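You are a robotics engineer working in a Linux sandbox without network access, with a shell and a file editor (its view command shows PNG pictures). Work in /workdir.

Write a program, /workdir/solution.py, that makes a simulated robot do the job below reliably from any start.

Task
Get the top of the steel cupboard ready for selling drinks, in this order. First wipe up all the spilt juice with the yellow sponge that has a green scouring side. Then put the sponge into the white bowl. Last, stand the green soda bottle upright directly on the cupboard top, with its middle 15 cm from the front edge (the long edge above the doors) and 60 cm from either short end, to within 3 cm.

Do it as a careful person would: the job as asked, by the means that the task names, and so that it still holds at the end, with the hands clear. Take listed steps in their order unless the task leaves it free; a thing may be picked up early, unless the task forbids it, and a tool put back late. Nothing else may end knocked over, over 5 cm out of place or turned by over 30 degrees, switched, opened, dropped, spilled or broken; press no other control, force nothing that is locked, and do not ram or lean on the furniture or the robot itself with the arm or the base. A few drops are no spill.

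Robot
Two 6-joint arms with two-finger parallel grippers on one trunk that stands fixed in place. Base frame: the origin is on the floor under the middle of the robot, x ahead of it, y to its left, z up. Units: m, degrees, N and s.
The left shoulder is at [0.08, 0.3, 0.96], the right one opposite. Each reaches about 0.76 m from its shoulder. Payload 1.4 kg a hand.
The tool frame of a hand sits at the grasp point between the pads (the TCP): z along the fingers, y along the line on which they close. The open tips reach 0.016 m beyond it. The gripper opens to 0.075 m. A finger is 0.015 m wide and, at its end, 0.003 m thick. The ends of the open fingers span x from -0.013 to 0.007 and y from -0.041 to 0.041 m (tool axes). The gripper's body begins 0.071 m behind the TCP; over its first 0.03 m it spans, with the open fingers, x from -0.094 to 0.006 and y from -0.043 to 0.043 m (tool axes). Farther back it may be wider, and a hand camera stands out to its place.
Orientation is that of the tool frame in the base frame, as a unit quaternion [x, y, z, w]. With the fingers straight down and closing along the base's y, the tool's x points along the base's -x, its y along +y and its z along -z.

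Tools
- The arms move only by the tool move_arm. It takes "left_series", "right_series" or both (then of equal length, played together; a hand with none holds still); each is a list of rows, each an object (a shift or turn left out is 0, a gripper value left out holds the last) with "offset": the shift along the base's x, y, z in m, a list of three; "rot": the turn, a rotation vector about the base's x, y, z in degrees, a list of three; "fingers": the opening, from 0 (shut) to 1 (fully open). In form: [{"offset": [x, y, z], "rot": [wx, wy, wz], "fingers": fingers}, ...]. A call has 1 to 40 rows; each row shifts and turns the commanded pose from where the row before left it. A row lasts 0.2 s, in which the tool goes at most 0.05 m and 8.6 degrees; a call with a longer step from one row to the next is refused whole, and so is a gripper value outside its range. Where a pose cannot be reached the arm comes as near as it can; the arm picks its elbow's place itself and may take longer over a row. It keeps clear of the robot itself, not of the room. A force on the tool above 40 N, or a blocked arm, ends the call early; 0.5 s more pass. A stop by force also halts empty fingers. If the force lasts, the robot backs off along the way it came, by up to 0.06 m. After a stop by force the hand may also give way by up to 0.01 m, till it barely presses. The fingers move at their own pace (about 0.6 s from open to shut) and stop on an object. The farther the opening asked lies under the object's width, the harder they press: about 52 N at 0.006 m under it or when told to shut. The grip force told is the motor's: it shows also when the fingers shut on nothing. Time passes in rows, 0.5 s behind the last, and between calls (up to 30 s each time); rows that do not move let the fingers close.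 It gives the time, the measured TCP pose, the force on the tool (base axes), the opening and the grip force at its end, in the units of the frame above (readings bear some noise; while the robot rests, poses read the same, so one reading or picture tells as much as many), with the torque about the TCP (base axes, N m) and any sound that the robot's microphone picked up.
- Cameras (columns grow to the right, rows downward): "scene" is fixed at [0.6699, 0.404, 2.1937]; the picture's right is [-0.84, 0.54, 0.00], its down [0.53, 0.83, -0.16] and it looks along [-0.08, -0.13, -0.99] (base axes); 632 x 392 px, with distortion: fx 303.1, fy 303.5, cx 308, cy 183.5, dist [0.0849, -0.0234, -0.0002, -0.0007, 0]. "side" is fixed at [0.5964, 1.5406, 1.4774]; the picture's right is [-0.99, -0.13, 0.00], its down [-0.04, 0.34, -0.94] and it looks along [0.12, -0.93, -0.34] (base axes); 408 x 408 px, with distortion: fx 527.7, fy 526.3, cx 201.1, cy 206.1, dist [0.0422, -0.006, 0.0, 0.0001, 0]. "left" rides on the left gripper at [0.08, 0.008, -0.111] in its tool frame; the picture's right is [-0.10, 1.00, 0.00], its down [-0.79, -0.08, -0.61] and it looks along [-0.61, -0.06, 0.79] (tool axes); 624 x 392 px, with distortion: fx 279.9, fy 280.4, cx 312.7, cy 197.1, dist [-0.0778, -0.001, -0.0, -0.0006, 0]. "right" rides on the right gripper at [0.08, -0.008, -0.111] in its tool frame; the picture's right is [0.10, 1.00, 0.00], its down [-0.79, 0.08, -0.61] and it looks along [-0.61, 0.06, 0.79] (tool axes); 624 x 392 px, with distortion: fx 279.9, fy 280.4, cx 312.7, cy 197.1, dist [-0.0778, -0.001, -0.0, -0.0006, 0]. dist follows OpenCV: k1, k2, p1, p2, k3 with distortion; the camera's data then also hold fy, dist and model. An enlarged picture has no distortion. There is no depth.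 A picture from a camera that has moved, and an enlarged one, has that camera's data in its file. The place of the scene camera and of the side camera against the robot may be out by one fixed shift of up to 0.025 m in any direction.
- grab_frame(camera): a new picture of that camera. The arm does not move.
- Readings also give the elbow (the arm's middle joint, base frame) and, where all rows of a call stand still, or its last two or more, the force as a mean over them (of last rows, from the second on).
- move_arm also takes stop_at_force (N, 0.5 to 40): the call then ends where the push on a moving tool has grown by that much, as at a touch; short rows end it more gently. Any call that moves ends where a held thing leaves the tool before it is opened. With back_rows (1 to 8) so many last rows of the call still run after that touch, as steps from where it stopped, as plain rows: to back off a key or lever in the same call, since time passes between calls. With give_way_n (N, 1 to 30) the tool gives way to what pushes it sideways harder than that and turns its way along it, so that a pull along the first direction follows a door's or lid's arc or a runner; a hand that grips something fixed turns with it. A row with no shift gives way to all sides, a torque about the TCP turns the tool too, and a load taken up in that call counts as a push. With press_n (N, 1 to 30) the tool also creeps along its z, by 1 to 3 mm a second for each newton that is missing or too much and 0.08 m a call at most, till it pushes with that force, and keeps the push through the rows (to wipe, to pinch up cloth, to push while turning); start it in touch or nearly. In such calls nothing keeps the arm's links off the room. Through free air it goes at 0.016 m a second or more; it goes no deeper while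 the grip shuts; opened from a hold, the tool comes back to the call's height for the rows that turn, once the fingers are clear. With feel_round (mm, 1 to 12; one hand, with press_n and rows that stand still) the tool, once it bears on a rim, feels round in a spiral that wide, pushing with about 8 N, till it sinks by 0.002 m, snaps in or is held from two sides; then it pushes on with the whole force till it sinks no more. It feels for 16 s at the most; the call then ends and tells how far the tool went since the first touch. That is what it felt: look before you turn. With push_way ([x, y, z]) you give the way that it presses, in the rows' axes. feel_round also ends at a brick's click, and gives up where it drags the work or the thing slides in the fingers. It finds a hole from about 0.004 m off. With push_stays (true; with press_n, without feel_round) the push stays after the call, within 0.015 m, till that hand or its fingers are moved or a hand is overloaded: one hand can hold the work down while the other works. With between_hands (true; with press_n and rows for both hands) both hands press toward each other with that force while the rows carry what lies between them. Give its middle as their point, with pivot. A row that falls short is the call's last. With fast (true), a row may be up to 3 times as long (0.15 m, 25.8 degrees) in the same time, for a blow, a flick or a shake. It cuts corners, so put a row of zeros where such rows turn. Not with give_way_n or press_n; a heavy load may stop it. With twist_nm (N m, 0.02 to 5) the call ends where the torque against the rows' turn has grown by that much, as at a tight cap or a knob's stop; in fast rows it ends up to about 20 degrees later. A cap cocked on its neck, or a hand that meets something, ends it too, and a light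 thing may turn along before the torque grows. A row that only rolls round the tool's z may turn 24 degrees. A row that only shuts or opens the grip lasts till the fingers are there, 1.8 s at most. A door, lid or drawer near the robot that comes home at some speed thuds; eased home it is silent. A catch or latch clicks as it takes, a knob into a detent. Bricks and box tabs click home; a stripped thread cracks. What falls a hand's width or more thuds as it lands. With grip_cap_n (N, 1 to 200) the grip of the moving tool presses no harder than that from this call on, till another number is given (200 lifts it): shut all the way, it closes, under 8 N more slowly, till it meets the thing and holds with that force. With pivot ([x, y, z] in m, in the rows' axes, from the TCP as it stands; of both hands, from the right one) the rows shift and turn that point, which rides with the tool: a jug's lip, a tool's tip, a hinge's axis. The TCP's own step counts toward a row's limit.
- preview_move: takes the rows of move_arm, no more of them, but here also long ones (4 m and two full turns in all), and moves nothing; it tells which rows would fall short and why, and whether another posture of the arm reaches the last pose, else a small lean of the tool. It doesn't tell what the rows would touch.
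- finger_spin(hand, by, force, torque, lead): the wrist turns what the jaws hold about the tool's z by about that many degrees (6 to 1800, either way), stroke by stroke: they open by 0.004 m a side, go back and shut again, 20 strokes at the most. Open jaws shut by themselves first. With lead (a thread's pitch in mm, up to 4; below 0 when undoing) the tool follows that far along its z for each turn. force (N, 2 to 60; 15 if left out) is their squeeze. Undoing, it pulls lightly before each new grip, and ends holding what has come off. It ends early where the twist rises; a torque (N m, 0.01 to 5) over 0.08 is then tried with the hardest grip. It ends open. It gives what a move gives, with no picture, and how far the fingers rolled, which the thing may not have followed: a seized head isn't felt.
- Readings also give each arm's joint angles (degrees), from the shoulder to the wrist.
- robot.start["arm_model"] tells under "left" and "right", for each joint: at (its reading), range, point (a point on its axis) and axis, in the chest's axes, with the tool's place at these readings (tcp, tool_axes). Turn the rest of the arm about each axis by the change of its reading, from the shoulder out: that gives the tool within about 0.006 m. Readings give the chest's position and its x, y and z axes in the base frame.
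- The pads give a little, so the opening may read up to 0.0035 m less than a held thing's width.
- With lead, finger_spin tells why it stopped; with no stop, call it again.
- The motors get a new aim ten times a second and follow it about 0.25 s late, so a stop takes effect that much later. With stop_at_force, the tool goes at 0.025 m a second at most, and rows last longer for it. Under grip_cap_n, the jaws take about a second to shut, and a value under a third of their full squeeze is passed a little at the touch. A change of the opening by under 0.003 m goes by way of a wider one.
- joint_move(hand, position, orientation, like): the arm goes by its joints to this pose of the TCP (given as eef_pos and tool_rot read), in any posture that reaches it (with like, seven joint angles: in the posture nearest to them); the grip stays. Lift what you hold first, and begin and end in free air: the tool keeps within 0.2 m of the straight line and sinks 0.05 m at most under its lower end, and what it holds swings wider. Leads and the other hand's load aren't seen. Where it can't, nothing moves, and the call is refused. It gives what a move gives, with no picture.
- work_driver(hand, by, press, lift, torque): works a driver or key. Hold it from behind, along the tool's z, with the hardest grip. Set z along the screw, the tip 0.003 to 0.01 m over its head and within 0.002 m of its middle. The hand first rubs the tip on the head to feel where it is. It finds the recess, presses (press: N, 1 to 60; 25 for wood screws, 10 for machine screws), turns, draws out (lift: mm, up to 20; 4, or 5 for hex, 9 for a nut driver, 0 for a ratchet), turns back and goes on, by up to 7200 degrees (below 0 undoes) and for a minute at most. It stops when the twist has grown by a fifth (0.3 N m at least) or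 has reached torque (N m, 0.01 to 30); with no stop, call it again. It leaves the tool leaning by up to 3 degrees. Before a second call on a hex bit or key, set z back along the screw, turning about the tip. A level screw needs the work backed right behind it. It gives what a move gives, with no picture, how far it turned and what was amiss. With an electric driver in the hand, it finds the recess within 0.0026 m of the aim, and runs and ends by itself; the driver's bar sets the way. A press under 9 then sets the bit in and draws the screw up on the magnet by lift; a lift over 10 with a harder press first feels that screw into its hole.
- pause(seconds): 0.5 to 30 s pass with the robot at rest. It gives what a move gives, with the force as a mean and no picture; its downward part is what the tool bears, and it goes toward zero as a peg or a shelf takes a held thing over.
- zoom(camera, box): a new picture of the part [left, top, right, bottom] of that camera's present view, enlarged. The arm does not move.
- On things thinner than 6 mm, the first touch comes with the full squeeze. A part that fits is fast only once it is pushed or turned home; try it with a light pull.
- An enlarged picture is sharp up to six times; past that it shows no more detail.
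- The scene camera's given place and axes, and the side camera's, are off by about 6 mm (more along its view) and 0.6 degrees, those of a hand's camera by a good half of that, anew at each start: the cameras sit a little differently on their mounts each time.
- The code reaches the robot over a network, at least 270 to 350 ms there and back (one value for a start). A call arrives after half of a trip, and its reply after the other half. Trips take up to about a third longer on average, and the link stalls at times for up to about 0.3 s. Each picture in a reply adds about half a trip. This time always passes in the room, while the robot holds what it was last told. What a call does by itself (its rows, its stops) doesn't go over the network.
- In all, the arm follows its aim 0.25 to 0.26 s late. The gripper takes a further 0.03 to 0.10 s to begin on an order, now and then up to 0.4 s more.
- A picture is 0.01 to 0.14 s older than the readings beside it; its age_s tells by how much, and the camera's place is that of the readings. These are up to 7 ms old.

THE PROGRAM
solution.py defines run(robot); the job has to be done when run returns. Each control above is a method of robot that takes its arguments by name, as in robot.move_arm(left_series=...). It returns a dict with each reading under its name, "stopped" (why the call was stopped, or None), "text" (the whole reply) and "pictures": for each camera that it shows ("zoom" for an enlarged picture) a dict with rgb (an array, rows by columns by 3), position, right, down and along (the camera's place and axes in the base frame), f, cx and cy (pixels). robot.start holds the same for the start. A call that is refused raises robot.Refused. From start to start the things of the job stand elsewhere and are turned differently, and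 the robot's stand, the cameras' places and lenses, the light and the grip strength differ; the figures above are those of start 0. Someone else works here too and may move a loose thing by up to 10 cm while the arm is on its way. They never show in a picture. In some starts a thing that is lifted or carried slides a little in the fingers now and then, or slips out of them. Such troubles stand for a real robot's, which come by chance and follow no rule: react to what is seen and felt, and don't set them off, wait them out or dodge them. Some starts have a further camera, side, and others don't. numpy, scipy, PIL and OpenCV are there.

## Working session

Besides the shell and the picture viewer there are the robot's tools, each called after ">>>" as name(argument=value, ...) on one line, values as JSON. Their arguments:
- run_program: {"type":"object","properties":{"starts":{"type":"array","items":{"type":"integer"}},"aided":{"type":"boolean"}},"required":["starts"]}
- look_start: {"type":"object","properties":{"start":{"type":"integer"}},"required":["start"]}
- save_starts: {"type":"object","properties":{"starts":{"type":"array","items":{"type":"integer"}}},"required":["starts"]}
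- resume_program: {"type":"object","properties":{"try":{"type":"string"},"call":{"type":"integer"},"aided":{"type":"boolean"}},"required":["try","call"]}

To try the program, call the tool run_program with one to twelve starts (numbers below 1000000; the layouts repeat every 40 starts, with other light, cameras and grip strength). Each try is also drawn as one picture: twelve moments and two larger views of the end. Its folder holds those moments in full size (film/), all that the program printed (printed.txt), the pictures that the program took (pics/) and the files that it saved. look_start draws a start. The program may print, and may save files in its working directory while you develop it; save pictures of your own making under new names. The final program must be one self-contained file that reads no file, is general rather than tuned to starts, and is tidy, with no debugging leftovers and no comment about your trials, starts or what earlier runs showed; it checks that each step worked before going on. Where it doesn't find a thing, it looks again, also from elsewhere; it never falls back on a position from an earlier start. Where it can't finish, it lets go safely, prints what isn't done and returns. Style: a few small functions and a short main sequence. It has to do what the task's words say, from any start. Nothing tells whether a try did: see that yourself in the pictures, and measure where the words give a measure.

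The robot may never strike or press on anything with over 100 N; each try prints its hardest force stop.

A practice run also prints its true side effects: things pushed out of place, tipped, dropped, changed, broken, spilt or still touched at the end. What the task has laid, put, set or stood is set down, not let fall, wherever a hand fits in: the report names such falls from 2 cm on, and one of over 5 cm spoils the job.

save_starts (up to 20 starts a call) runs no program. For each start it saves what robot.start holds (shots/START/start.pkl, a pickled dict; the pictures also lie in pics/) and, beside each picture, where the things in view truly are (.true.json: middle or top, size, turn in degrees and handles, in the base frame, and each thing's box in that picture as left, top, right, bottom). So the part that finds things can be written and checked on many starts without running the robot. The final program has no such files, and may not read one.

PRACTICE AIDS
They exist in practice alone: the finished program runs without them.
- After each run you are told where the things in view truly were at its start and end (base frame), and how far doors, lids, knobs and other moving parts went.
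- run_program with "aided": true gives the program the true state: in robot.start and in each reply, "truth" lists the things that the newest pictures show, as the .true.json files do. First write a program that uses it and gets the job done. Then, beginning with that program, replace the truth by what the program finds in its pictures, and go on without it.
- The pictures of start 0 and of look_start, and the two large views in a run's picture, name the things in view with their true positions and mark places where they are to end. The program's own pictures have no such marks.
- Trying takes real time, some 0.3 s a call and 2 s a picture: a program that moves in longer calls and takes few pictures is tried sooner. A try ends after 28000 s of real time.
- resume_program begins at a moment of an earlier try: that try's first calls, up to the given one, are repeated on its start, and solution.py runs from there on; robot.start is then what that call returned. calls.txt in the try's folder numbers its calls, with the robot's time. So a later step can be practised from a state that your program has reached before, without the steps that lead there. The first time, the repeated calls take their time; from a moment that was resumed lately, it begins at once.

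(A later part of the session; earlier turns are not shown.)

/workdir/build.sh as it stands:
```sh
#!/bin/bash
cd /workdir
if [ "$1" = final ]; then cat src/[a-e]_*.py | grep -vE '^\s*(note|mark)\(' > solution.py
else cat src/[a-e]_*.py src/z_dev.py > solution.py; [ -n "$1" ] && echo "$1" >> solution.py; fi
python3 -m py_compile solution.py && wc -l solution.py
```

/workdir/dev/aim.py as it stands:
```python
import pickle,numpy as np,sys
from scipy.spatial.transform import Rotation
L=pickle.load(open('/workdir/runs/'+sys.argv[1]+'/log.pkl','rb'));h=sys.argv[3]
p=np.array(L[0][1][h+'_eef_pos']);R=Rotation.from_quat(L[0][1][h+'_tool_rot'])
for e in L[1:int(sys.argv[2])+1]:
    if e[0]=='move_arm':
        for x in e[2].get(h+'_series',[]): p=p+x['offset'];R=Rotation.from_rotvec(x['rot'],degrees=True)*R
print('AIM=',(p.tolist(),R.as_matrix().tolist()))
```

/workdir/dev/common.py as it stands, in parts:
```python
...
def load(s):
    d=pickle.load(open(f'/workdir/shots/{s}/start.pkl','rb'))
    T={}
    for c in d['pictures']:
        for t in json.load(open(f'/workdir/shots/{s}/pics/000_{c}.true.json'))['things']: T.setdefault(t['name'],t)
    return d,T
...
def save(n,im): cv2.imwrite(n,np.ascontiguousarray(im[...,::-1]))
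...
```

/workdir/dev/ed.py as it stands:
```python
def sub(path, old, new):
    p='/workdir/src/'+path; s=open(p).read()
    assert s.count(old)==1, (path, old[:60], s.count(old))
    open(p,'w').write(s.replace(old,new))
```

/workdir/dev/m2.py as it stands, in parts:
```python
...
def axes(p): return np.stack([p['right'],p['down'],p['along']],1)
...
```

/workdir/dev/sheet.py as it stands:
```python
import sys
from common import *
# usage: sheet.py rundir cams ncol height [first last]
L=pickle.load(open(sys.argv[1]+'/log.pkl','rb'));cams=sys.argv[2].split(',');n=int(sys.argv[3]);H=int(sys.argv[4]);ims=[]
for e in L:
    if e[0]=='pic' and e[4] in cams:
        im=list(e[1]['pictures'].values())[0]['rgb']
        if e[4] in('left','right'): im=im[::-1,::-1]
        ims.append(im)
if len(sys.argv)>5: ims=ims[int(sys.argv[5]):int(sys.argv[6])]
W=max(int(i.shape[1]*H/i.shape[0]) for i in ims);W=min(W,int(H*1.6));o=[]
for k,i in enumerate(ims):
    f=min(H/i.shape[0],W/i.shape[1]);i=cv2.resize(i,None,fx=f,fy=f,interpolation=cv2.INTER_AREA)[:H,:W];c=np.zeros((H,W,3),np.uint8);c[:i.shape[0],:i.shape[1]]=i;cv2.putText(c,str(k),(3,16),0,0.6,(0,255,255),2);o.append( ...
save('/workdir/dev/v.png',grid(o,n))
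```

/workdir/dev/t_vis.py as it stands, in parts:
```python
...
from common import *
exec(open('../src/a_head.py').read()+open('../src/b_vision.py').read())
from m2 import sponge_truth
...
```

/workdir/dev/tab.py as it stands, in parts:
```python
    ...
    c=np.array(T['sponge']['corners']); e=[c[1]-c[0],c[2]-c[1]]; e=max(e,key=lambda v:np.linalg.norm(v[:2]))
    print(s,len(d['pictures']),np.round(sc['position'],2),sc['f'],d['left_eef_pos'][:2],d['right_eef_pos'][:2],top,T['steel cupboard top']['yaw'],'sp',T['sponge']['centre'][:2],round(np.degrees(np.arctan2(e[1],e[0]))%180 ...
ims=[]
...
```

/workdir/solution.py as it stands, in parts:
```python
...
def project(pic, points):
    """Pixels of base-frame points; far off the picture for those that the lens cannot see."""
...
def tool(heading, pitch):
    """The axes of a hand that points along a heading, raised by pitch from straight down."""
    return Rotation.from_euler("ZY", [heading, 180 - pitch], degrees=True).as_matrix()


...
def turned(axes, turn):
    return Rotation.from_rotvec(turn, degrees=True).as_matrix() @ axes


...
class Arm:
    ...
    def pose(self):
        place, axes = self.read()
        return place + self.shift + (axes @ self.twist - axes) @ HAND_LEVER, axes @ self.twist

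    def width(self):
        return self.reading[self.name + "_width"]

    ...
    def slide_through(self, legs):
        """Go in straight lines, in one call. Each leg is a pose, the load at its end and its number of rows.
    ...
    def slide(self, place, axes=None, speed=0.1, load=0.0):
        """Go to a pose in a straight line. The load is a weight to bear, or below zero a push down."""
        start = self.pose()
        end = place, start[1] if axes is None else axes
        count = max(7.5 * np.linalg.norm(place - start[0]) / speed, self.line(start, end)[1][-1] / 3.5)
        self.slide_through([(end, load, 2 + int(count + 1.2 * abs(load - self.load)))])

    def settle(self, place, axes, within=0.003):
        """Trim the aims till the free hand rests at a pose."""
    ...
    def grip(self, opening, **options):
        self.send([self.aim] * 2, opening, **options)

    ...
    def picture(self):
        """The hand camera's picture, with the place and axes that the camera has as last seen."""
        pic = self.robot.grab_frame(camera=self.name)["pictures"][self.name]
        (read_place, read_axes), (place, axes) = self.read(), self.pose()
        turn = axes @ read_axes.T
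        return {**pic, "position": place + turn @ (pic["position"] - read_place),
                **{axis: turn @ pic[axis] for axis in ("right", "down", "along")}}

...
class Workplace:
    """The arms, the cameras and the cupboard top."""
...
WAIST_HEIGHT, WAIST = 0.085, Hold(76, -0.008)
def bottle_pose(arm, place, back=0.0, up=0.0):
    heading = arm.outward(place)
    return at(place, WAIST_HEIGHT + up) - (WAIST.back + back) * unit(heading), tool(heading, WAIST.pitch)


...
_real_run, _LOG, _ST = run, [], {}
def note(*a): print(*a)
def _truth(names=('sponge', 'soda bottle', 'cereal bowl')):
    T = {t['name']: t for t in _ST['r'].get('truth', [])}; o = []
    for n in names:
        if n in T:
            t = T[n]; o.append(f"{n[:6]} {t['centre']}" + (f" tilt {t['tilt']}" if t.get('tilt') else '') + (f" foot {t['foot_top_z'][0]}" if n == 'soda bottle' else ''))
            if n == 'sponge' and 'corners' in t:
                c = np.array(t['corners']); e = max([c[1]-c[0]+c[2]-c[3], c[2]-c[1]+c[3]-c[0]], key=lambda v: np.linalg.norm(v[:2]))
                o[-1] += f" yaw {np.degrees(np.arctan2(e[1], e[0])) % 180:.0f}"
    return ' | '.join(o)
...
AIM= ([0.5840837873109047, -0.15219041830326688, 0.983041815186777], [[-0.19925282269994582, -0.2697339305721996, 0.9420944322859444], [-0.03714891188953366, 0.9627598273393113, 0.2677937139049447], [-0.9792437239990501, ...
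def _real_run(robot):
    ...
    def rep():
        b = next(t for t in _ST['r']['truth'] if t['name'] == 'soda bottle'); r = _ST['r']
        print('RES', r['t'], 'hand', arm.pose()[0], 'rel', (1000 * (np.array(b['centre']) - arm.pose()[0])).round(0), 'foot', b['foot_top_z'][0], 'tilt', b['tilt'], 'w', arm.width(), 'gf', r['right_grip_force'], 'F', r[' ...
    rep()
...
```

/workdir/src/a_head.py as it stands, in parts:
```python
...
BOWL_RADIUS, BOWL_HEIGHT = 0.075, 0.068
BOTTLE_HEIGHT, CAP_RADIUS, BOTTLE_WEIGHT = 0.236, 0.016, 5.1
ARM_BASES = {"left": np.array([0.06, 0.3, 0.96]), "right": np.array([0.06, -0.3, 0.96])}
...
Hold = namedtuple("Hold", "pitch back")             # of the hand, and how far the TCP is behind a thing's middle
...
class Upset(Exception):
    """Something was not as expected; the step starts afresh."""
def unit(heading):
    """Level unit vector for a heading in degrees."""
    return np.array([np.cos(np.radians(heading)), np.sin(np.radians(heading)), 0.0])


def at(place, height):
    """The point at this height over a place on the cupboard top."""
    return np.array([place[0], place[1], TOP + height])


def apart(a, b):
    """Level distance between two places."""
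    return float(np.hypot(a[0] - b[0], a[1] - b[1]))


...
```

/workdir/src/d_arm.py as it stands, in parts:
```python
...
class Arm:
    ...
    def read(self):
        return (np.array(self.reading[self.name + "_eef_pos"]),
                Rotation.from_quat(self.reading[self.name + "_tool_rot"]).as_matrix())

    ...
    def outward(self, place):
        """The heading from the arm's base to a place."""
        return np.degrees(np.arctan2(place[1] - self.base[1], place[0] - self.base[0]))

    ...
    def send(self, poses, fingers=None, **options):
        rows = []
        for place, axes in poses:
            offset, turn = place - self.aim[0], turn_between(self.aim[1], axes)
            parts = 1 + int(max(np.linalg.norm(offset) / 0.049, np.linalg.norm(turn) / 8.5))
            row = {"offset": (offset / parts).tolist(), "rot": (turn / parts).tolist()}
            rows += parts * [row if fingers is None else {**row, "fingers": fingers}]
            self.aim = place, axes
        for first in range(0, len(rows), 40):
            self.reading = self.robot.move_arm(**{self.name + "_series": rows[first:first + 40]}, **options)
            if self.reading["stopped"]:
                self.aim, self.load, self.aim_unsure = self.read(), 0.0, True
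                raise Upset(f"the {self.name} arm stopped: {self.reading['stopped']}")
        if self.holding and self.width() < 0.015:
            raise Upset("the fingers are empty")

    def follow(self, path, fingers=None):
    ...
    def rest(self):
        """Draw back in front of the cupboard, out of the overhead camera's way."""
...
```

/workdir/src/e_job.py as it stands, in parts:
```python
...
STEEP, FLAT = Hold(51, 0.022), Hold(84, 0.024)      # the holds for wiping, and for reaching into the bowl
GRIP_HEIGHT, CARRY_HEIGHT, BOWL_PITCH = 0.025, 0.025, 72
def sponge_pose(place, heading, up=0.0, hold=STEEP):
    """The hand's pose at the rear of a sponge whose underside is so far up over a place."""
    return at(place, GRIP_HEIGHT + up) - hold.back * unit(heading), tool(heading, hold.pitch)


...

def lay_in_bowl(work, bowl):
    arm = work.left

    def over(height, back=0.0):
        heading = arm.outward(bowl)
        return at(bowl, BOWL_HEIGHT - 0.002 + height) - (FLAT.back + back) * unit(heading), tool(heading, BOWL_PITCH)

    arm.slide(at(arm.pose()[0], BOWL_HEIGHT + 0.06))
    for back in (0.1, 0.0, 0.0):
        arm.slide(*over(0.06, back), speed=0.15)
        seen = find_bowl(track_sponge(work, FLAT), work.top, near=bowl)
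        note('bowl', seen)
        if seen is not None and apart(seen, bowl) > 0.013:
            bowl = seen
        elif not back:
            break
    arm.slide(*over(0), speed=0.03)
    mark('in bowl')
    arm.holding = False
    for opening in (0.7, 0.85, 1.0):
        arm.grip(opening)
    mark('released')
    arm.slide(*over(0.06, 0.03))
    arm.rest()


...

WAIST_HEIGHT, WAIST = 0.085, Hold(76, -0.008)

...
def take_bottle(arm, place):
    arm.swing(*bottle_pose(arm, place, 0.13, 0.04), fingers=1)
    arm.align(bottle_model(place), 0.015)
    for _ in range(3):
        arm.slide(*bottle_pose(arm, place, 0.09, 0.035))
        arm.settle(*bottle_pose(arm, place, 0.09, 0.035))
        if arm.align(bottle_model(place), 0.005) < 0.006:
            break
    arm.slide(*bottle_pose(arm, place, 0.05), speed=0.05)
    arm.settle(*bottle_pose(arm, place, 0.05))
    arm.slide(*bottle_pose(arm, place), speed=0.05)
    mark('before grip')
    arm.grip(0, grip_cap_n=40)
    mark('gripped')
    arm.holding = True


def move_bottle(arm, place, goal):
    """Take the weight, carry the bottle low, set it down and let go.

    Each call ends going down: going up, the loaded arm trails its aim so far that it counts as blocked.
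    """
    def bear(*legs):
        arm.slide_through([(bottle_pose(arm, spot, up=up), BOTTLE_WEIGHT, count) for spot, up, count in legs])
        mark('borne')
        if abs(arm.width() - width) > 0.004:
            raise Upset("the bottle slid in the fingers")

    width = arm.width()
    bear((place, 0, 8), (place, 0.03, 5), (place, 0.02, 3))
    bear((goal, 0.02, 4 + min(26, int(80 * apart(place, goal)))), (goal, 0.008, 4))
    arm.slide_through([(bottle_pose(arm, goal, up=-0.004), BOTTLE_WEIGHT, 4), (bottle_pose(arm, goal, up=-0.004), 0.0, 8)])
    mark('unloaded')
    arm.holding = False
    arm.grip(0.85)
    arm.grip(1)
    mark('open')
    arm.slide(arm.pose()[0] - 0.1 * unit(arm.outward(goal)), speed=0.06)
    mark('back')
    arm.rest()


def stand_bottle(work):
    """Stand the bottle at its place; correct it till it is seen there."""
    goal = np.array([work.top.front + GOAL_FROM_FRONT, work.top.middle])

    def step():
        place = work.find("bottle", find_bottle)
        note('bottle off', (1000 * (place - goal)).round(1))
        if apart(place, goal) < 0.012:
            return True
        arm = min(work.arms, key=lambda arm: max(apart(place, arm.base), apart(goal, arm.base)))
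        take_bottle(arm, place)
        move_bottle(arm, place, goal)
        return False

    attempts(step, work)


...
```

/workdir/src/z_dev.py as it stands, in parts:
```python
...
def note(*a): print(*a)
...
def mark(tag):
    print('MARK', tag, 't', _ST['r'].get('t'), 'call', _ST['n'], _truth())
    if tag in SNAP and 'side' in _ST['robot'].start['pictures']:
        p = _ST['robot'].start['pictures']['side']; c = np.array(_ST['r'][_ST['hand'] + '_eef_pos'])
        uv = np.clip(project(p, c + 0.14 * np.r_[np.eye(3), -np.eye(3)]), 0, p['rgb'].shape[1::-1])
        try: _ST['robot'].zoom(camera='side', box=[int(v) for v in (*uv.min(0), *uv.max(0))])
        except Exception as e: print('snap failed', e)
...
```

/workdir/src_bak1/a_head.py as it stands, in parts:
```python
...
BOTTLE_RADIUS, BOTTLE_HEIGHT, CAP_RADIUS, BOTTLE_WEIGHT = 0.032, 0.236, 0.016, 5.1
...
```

```bash
cd /workdir; cat > src/x1.py <<'EOF'
def _real_run(robot):
    work = Workplace(robot); arm = work.right; _ST['hand'] = 'right'
    arm.aim = np.array(AIM[0]), np.array(AIM[1])
    arm.shift = np.array([-3.5, -4.4, 9.7]) / 1000; arm.twist = turned(np.eye(3), [0.6, 3.0, -1.2])
    place = np.array([0.5665, -0.162])
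    def rep(tag=''):
        b = next(t for t in _ST['r']['truth'] if t['name'] == 'soda bottle'); r = _ST['r']
        print('RES', tag, r['t'], 'hand', arm.pose()[0], 'rel', (1000 * (np.array(b['centre']) - arm.pose()[0])).round(0), 'foot', b['foot_top_z'][0], 'tilt', b['tilt'], 'w', arm.width(), 'gf', r['right_grip_force'], 'F', r['right_wrist_force'])
    for cap in (200, 200, 40, 200, 40):
        arm.grip(0, grip_cap_n=cap); rep('grip'); arm.picture()
        for up, load in ((0, 2.5), (0, 5.1), (0.02, 5.1), (0.04, 5.1), (0.02, 5.1), (0, 5.1), (-0.005, 0)):
            arm.slide_through([(bottle_pose(arm, place, up=up + 0.005), load, 4), (bottle_pose(arm, place, up=up), load, 2)]); rep()
            if up == 0.04: arm.picture()
        arm.grip(1); arm.slide(*bottle_pose(arm, place)); arm.settle(*bottle_pose(arm, place))
EOF
./build.sh "$(python3 dev/aim.py 024_start5 59 right)"; cat src/x1.py >> solution.py; python3 -m py_compile solution.py
```

```text
1022 solution.py
```

>>> resume_program(try="024_start5", call=59, aided=true)

```text
start 5: the program ran to its end; ended at 230 s after 63 calls; force stops 0; side effects: none; picture: runs/026_start5/film.png
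truly, at the start (base frame, m): sponge middle [0.522, 0.316, 0.916]; cereal bowl middle [0.752, 0.089, 0.934], turned 1.0 degrees; soda bottle middle [0.57, -0.15, 1.02], turned 0.0 degrees; steel cupboard top top [0.742, 0.1, 0.9], turned -90.0 degrees; plastic plate middle [0.57, -0.15, 0.906], turned 0.0 degrees; lid middle [0.57, -0.15, 1.132], turned 0.0 degrees; urn tap lever middle [0.703, -0.28, 1.073], turned to 0.0 degrees (shut 0.0, open 60.0); dish cloth middle [0.651, 0.519, 0.901]; urn heat dial middle [0.75, -0.22, 0.951], turned to 180.0 degrees (shut 180.0, open 0.0); right steel cupboard sliding door middle [0.514, -0.166, 0.528], slid to 0.0 (shut 0.0, open 0.44)
truly, at the end (base frame, m): sponge middle [0.752, 0.088, 0.941]; cereal bowl middle [0.751, 0.089, 0.934], turned 2.0 degrees; soda bottle middle [0.583, -0.149, 1.02], turned -1.0 degrees; steel cupboard top top [0.742, 0.1, 0.9], turned -90.0 degrees; plastic plate middle [0.571, -0.15, 0.906], turned 0.0 degrees; lid middle [0.583, -0.149, 1.132], turned -1.0 degrees; urn heat dial middle [0.75, -0.22, 0.951], turned to 180.0 degrees (shut 180.0, open 0.0); urn tap lever middle [0.703, -0.28, 1.073], turned to 0.0 degrees (shut 0.0, open 60.0); urn middle [0.833, -0.28, 1.095], turned -90.0 degrees; dish cloth middle [0.651, 0.519, 0.901]; urn cord middle [0.985, -0.047, 0.948]; urn lid middle [0.859, -0.28, 1.307], turned -90.0 degrees
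truly, parts that move: urn tap lever turns from 0 (shut) to 60 (open) degrees: 0 at the start, 0 to 0 on the way, 0 at the end; urn heat dial turns from 180 (shut) to 0 (open) degrees: 180 at the start, 180 to 180 on the way, 180 at the end; right steel cupboard sliding door slides from 0 (shut) to 440 (open) mm: 0 at the start, 0 to 0 on the way, 0 at the end; lunch box clip turns from 0 (shut) to 95 (open) degrees: 0 at the start, 0 to 0 on the way, 0 at the end; left steel cupboard sliding door slides from 0 (shut) to 440 (open) mm: 0 at the start, 0 to 0 on the way, 0 at the end; lunch box lid turns from 0 (shut) to 105 (open) degrees: -0 at the start, -0 to -0 on the way, -0 at the end
```

```bash
cd /workdir; grep RES runs/026_start5/out.txt | cut -c1-130; cd dev; python3 sheet.py ../runs/026_start5 right 4 250 0 8
```

```text
RES grip 123.2 hand [ 0.5746 -0.1594  0.9839] rel [-5.  8. 36.] foot 0.904 tilt 0 w 0.0541 gf 50.4 F [-3.3, -0.8, 0.8]
RES  125.8 hand [ 0.5741 -0.1581  0.9851] rel [-4.  6. 36.] foot 0.904 tilt 0 w 0.0541 gf 49.9 F [-0.6, -0.1, 1.0]
RES  128.5 hand [ 0.5801 -0.1594  0.9999] rel [-8.  7. 21.] foot 0.904 tilt 1 w 0.0553 gf 51.2 F [0.5, -0.2, -4.6]
RES  130.6 hand [ 0.5748 -0.1587  1.0105] rel [-6.  6. 22.] foot 0.914 tilt 2 w 0.0553 gf 50.9 F [1.3, -0.7, -1.8]
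RES  132.6 hand [ 0.5763 -0.1592  1.0322] rel [-6.  6. 22.] foot 0.936 tilt 1 w 0.0553 gf 50.7 F [-3.8, -1.3, -3.1]
RES  135.3 hand [ 0.5748 -0.16    1.0104] rel [-7.  8. 22.] foot 0.914 tilt 2 w 0.0553 gf 50.8 F [-0.5, 0.8, -1.1]
RES  137.3 hand [ 0.5775 -0.157   0.9994] rel [-7.  5. 22.] foot 0.904 tilt 0 w 0.0553 gf 50.9 F [-0.5, 0.2, -0.6]
RES  139.4 hand [ 0.5771 -0.1596  0.9967] rel [-7.  8. 23.] foot 0.904 tilt 1 w 0.0553 gf 50.6 F [-2.2, -0.4, 4.4]
RES grip 146.3 hand [ 0.5735 -0.1584  0.986 ] rel [-4.  7. 34.] foot 0.904 tilt 0 w 0.0539 gf 50.5 F [2.0, -0.1, -0.9]
RES  148.9 hand [ 0.5734 -0.1602  0.9866] rel [-4.  8. 34.] foot 0.904 tilt 0 w 0.0539 gf 50.8 F [-2.7, -0.3, 0.7]
RES  151.0 hand [ 0.5756 -0.1598  0.992 ] rel [-5.  8. 33.] foot 0.907 tilt 1 w 0.0539 gf 50.5 F [-1.5, 0.5, -2.5]
RES  153.1 hand [ 0.5747 -0.1603  1.0119] rel [-5.  7. 33.] foot 0.927 tilt 1 w 0.0539 gf 50.3 F [-2.5, -0.9, -1.8]
RES  155.2 hand [ 0.574  -0.1574  1.0316] rel [-4.  5. 33.] foot 0.947 tilt 1 w 0.0539 gf 50.5 F [-3.7, -2.9, -2.9]
RES  157.8 hand [ 0.5748 -0.1603  1.0084] rel [-5.  8. 34.] foot 0.925 tilt 0 w 0.0539 gf 50.2 F [0.9, -0.3, -2.0]
RES  159.9 hand [ 0.5739 -0.1586  0.9884] rel [-4.  6. 33.] foot 0.904 tilt 1 w 0.0539 gf 50.5 F [0.9, -0.7, -2.0]
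RES  161.9 hand [ 0.574  -0.1602  0.9853] rel [-4.  7. 36.] foot 0.904 tilt 1 w 0.0539 gf 49.9 F [-1.4, 0.1, 3.3]
RES grip 167.4 hand [ 0.5735 -0.1601  0.9823] rel [-1.  8. 38.] foot 0.904 tilt 0 w 0.055 gf 38.4 F [-1.7, -0.2, 0.3]
RES  170.0 hand [ 0.5722 -0.1591  0.9829] rel [-1.  6. 37.] foot 0.904 tilt 0 w 0.055 gf 38.0 F [-0.2, 0.2, 1.2]
RES  172.1 hand [ 0.5761 -0.1611  0.99  ] rel [-3.  8. 36.] foot 0.909 tilt 1 w 0.055 gf 37.6 F [-1.0, -1.5, -0.5]
RES  174.7 hand [ 0.5771 -0.1559  1.0189] rel [-6.  5.  3.] foot 0.902 tilt 7 w 0.0578 gf 39.2 F [0.1, -1.0, -0.7]
RES  176.8 hand [ 0.5757 -0.1599  1.031 ] rel [-7.  7.  3.] foot 0.915 tilt 5 w 0.0578 gf 39.1 F [0.9, 0.8, -2.1]
RES  179.4 hand [ 0.5767 -0.1595  1.0189] rel [-7.  7.  3.] foot 0.902 tilt 6 w 0.0578 gf 38.7 F [0.2, 0.4, -0.6]
RES  181.5 hand [ 0.5812 -0.1566  1.0181] rel [-9.  5.  4.] foot 0.902 tilt 5 w 0.0578 gf 38.7 F [0.4, 0.7, 1.5]
RES  183.6 hand [ 0.5834 -0.1574  1.0153] rel [-10.   5.   7.] foot 0.902 tilt 4 w 0.0578 gf 38.9 F [0.0, 0.3, 7.4]
RES grip 189.6 hand [ 0.5739 -0.1587  0.9871] rel [ 7.  9. 33.] foot 0.904 tilt 0 w 0.0541 gf 50.6 F [1.0, -0.6, -0.5]
RES  192.2 hand [ 0.5731 -0.1606  0.9872] rel [ 7. 11. 34.] foot 0.904 tilt 0 w 0.0541 gf 51.1 F [1.3, 0.4, 1.0]
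RES  194.3 hand [ 0.5758 -0.1593  0.9928] rel [ 6. 10. 32.] foot 0.908 tilt 1 w 0.0541 gf 50.5 F [-0.4, 1.2, -1.9]
RES  196.4 hand [ 0.5755 -0.1602  1.0118] rel [ 5. 11. 32.] foot 0.927 tilt 1 w 0.0541 gf 51.1 F [-3.8, -0.1, -2.7]
RES  198.4 hand [ 0.575  -0.1582  1.0313] rel [ 6.  9. 33.] foot 0.946 tilt 1 w 0.0541 gf 51.0 F [0.0, 0.1, -1.8]
RES  201.1 hand [ 0.5739 -0.1602  1.01  ] rel [ 6. 10. 32.] foot 0.925 tilt 1 w 0.0541 gf 50.7 F [0.0, 0.1, -0.9]
RES  203.1 hand [ 0.5746 -0.1588  0.9892] rel [ 6. 10. 32.] foot 0.904 tilt 1 w 0.0541 gf 50.9 F [-0.4, 0.1, -1.8]
RES  205.2 hand [ 0.5743 -0.1606  0.9858] rel [ 7. 11. 35.] foot 0.904 tilt 1 w 0.0541 gf 50.7 F [-2.0, 0.2, 4.0]
RES grip 210.7 hand [ 0.5739 -0.1605  0.9844] rel [ 8. 12. 36.] foot 0.904 tilt 0 w 0.0552 gf 36.9 F [-1.1, 0.3, 0.4]
RES  213.3 hand [ 0.5734 -0.1589  0.9856] rel [ 9.  9. 35.] foot 0.904 tilt 0 w 0.0552 gf 36.7 F [0.4, -0.7, 0.4]
RES  215.4 hand [ 0.5747 -0.1611  0.9889] rel [ 7. 11. 34.] foot 0.906 tilt 0 w 0.0552 gf 37.0 F [0.5, 0.8, -2.3]
RES  217.5 hand [ 0.5749 -0.1575  1.0114] rel [ 8.  8. 34.] foot 0.928 tilt 1 w 0.0552 gf 37.3 F [1.1, 0.3, -1.8]
RES  219.5 hand [ 0.5745 -0.1599  1.0317] rel [ 7. 11. 34.] foot 0.949 tilt 1 w 0.0552 gf 36.7 F [0.1, -0.2, -2.4]
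RES  222.2 hand [ 0.5742 -0.1602  1.0082] rel [ 8. 11. 34.] foot 0.925 tilt 0 w 0.0552 gf 37.0 F [0.4, 0.3, -1.4]
RES  224.2 hand [ 0.5735 -0.1602  0.989 ] rel [ 8. 11. 34.] foot 0.906 tilt 0 w 0.0552 gf 36.4 F [0.3, 0.4, -1.7]
RES  226.3 hand [ 0.5736 -0.1602  0.9844] rel [ 8. 11. 37.] foot 0.904 tilt 1 w 0.0552 gf 36.5 F [0.6, 0.3, 3.3]
```

View /workdir/dev/v.png

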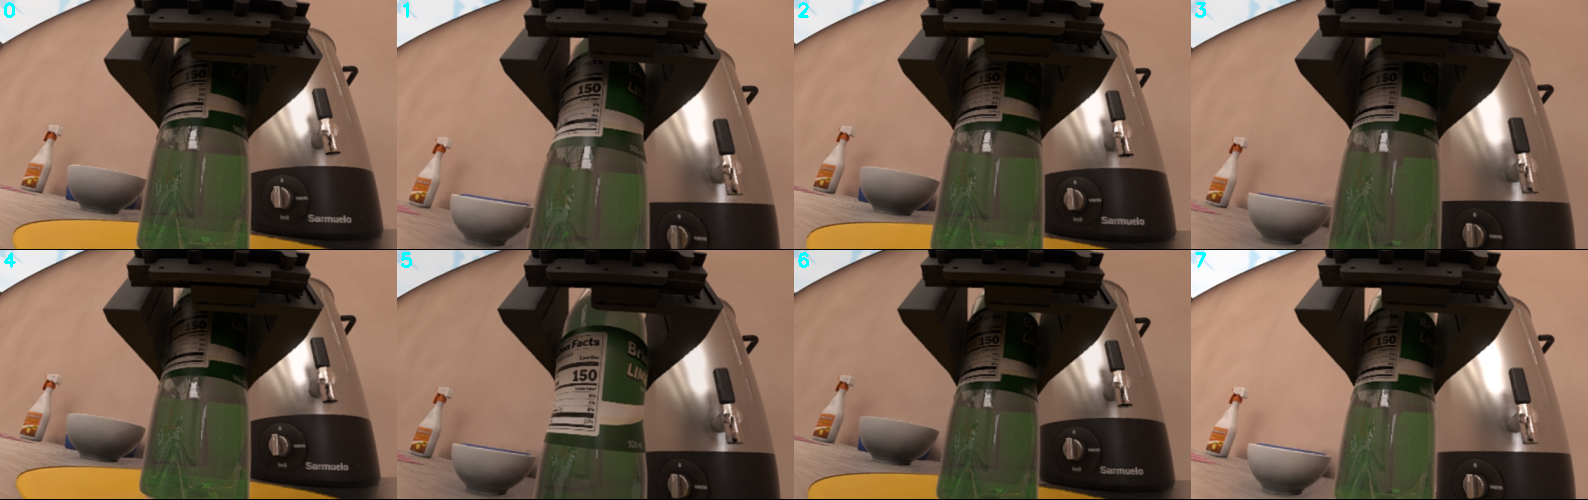

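```bash
cd /workdir; ./build.sh; cd dev; cat > t_slide.py <<'EOF'
import sys; sys.path.insert(0,'/workdir')
from common import *
import solution as S
from solution import *
def label_view(pic, place, axes):
    """The near side of the held bottle, unrolled: a row for each millimetre down from just above the fingers."""
    down, angle = np.meshgrid(np.arange(-0.012, 0.08, 0.001), np.radians(np.arange(-44, 45, 2)), indexing="ij")
    local = np.dstack([WAIST.back - 0.031 * np.cos(angle), 0.031 * np.sin(angle), -down])
    u, v = np.moveaxis(project(pic, place + local @ tool(0, WAIST.pitch) @ axes.T).astype(np.float32), -1, 0)
    bright = np.log(cv2.GaussianBlur(pic["rgb"][..., 0], (0, 0), 1.5) + np.float32(10))
    view = cv2.remap(bright, u, v, cv2.INTER_LINEAR, borderMode=cv2.BORDER_REPLICATE)
    return view - cv2.GaussianBlur(view, (0, 0), 5), cv2.remap(pic['rgb'], u, v, cv2.INTER_LINEAR)
L=pickle.load(open('../runs/026_start5/log.pkl','rb'));V=[];I=[];Z=[]
for e in L:
    if e[0]=='pic' and e[4]=='right':
        r=e[3]; v,i=label_view(e[1]['pictures']['right'],np.array(r['right_eef_pos']),Rotation.from_quat(r['right_tool_rot']).as_matrix()); V.append(v);I.append(i)
        Z.append(next(t for t in r['truth'] if t['name']=='soda bottle')['centre'][2]-r['right_eef_pos'][2])
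for a in range(0,10,2):
  for b in range(1,10,2):
    m=cv2.matchTemplate(V[b],V[a][:36,7:-7],cv2.TM_CCOEFF_NORMED); k=np.unravel_index(m.argmax(),m.shape)
    prof=m.max(1); o=prof[abs(np.arange(len(prof))-k[0])>4].max()
    print(a,b,'true',round(1000*(Z[a]-Z[b])),'found',k,round(float(m.max()),2),'next',round(float(o),2))
save('v.png',cv2.resize(np.vstack([np.hstack(I),np.repeat(np.clip(128+200*np.hstack(V),0,255).astype(np.uint8)[...,None],3,2)]),None,fx=3,fy=3))
EOF
python3 t_slide.py
```

```text
1021 solution.py
0 1 true 14 found (np.int64(10), np.int64(7)) 0.87 next 0.27
0 3 true 3 found (np.int64(3), np.int64(7)) 0.93 next 0.27
0 5 true 33 found (np.int64(35), np.int64(7)) 0.65 next 0.26
0 7 true 4 found (np.int64(9), np.int64(7)) 0.77 next 0.26
0 9 true 2 found (np.int64(7), np.int64(6)) 0.74 next 0.25
2 1 true 12 found (np.int64(8), np.int64(7)) 0.91 next 0.26
2 3 true 1 found (np.int64(1), np.int64(7)) 0.97 next 0.24
2 5 true 31 found (np.int64(33), np.int64(7)) 0.68 next 0.31
2 7 true 1 found (np.int64(7), np.int64(7)) 0.82 next 0.22
2 9 true 0 found (np.int64(5), np.int64(6)) 0.78 next 0.21
4 1 true 16 found (np.int64(10), np.int64(7)) 0.84 next 0.28
4 3 true 4 found (np.int64(3), np.int64(7)) 0.95 next 0.28
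4 5 true 35 found (np.int64(35), np.int64(7)) 0.66 next 0.27
4 7 true 5 found (np.int64(8), np.int64(6)) 0.8 next 0.27
4 9 true 3 found (np.int64(7), np.int64(6)) 0.82 next 0.27
6 1 true 11 found (np.int64(2), np.int64(7)) 0.69 next 0.16
6 3 true 0 found (np.int64(47), np.int64(6)) 0.21 next 0.16
6 5 true 30 found (np.int64(26), np.int64(7)) 0.53 next 0.22
6 7 true 0 found (np.int64(0), np.int64(7)) 0.95 next 0.22
6 9 true -1 found (np.int64(0), np.int64(7)) 0.86 next 0.23
8 1 true 14 found (np.int64(3), np.int64(7)) 0.66 next 0.17
8 3 true 2 found (np.int64(51), np.int64(6)) 0.21 next 0.2
8 5 true 33 found (np.int64(28), np.int64(7)) 0.51 next 0.23
8 7 true 3 found (np.int64(1), np.int64(7)) 0.93 next 0.22
8 9 true 1 found (np.int64(0), np.int64(7)) 0.97 next 0.21
```

View /workdir/dev/v.png

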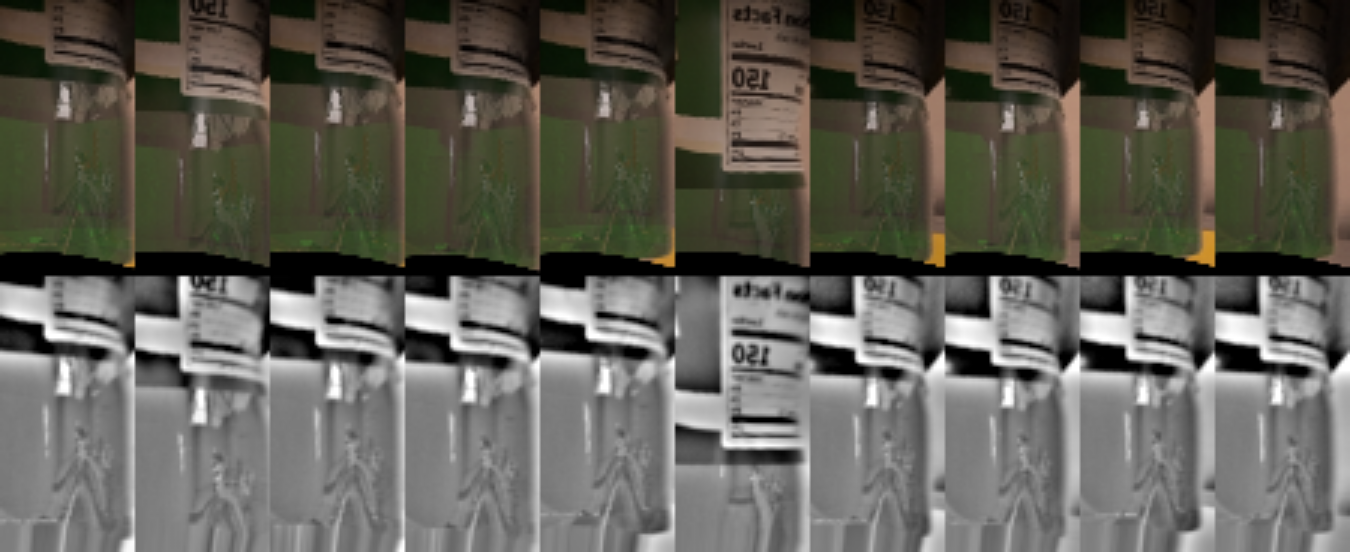

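```bash
cd /workdir/dev; python3 - <<'EOF'
from ed import sub
s=open('/workdir/src/e_job.py').read()
a=s.index('def move_bottle'); b=s.index('def stand_bottle')
s=s[:a]+'''def label_view(arm):
    """The near side of the held bottle, unrolled: a row for each millimetre, from just over the fingers down."""
    pic, (place, axes) = arm.picture(), arm.pose()
    down, angle = np.meshgrid(np.arange(-0.016, 0.08, 0.001), np.radians(np.arange(-44, 45, 2)), indexing="ij")
    points = np.dstack([WAIST.back - BOTTLE_RADIUS * np.cos(angle), BOTTLE_RADIUS * np.sin(angle), -down])
    u, v = np.moveaxis(project(pic, place + points @ tool(0, WAIST.pitch) @ axes.T).astype(np.float32), -1, 0)
    bright = np.log(cv2.GaussianBlur(pic["rgb"][..., 0], (0, 0), 1.5) + np.float32(10))
    view = cv2.remap(bright, u, v, cv2.INTER_LINEAR, borderMode=cv2.BORDER_REPLICATE)
    return view - cv2.GaussianBlur(view, (0, 0), 5)


def slid_down(arm, first_view):
    """How far the bottle has slid down in the fingers since a view of its label."""
    likeness = cv2.matchTemplate(label_view(arm), first_view[4:40, 7:-7], cv2.TM_CCOEFF_NORMED).max(1)
    note('slid', likeness.argmax() - 4, 'likeness', round(float(likeness.max()), 2))
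    if likeness.max() < 0.4 or likeness.argmax() > 52 or arm.width() < 0.045:
        raise Upset("the bottle has slipped")
    return 0.001 * (likeness.argmax() - 4)


def move_bottle(arm, place, goal):
    """Carry the bottle low and in short stages, raised by what it has slid, so that it drags nothing along.

    Each call ends going down: going up, the loaded arm trails its aim so far that it counts as blocked.
    """
    def bear(spot, up, rows):
        arm.slide_through([(bottle_pose(arm, spot, up=up + 0.006), BOTTLE_WEIGHT, rows),
                           (bottle_pose(arm, spot, up=up), BOTTLE_WEIGHT, 2)])
        mark('borne')

    first_view, slid = label_view(arm), 0.0
    bear(place, 0, 8)
    for spot in np.linspace(place, goal, 2 + int(apart(place, goal) / 0.033)):
        allowed_for = -1
        while slid > allowed_for + 0.006:
            bear(spot, BOTTLE_CLEARANCE + slid, 6)
            allowed_for, slid = slid, slid_down(arm, first_view)
    arm.slide_through([(bottle_pose(arm, goal, up=slid - 0.004), load, 8) for load in (BOTTLE_WEIGHT, 0.0)])
    mark('unloaded')
    arm.holding = False
    arm.grip(0.85)
    arm.grip(1)
    mark('open')
    arm.slide(arm.pose()[0] - 0.1 * unit(arm.outward(goal)), speed=0.06)
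    mark('back')
    arm.rest()


'''+s[b:]
open('/workdir/src/e_job.py','w').write(s)
sub('e_job.py','WAIST_HEIGHT, WAIST = 0.085, Hold(76, -0.008)','WAIST_HEIGHT, WAIST, BOTTLE_CLEARANCE = 0.085, Hold(76, -0.008), 0.022')
sub('e_job.py','arm.grip(0, grip_cap_n=40)','arm.grip(0, grip_cap_n=200)')
sub('a_head.py','BOTTLE_HEIGHT, CAP_RADIUS, BOTTLE_WEIGHT = 0.236, 0.016, 5.1','BOTTLE_HEIGHT, BOTTLE_RADIUS, CAP_RADIUS, BOTTLE_WEIGHT = 0.236, 0.031, 0.016, 5.1')
sub('d_arm.py','''        if self.holding and self.width() < 0.015:
            raise''','''        if self.holding and self.width() < 0.015:
            self.holding = False
            raise''')
sub('e_job.py','''        heading = arm.outward(bowl)
        return at(bowl, BOWL_HEIGHT - 0.002 + height) - (FLAT.back + back) * unit(heading), tool(heading, BOWL_PITCH)
''','''        heading, pitch = arm.outward(bowl), FLAT.pitch if height else BOWL_PITCH
        return at(bowl, BOWL_HEIGHT - 0.002 + height) - (FLAT.back + back) * unit(heading), tool(heading, pitch)
''')
sub('e_job.py','''        lay_in_bowl(work, bowl)
        return False
''','''        try:
            lay_in_bowl(work, bowl)
        finally:
            if work.left.holding:
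                for up in (0.1, 0.025):
                    work.left.slide(*sponge_pose(place, work.left.outward(place), up, FLAT))
        return False
''')
print('ok')
EOF
cd ..; ./build.sh "SNAP=('in bowl','released','unloaded')"
```

```text
ok
1051 solution.py
```

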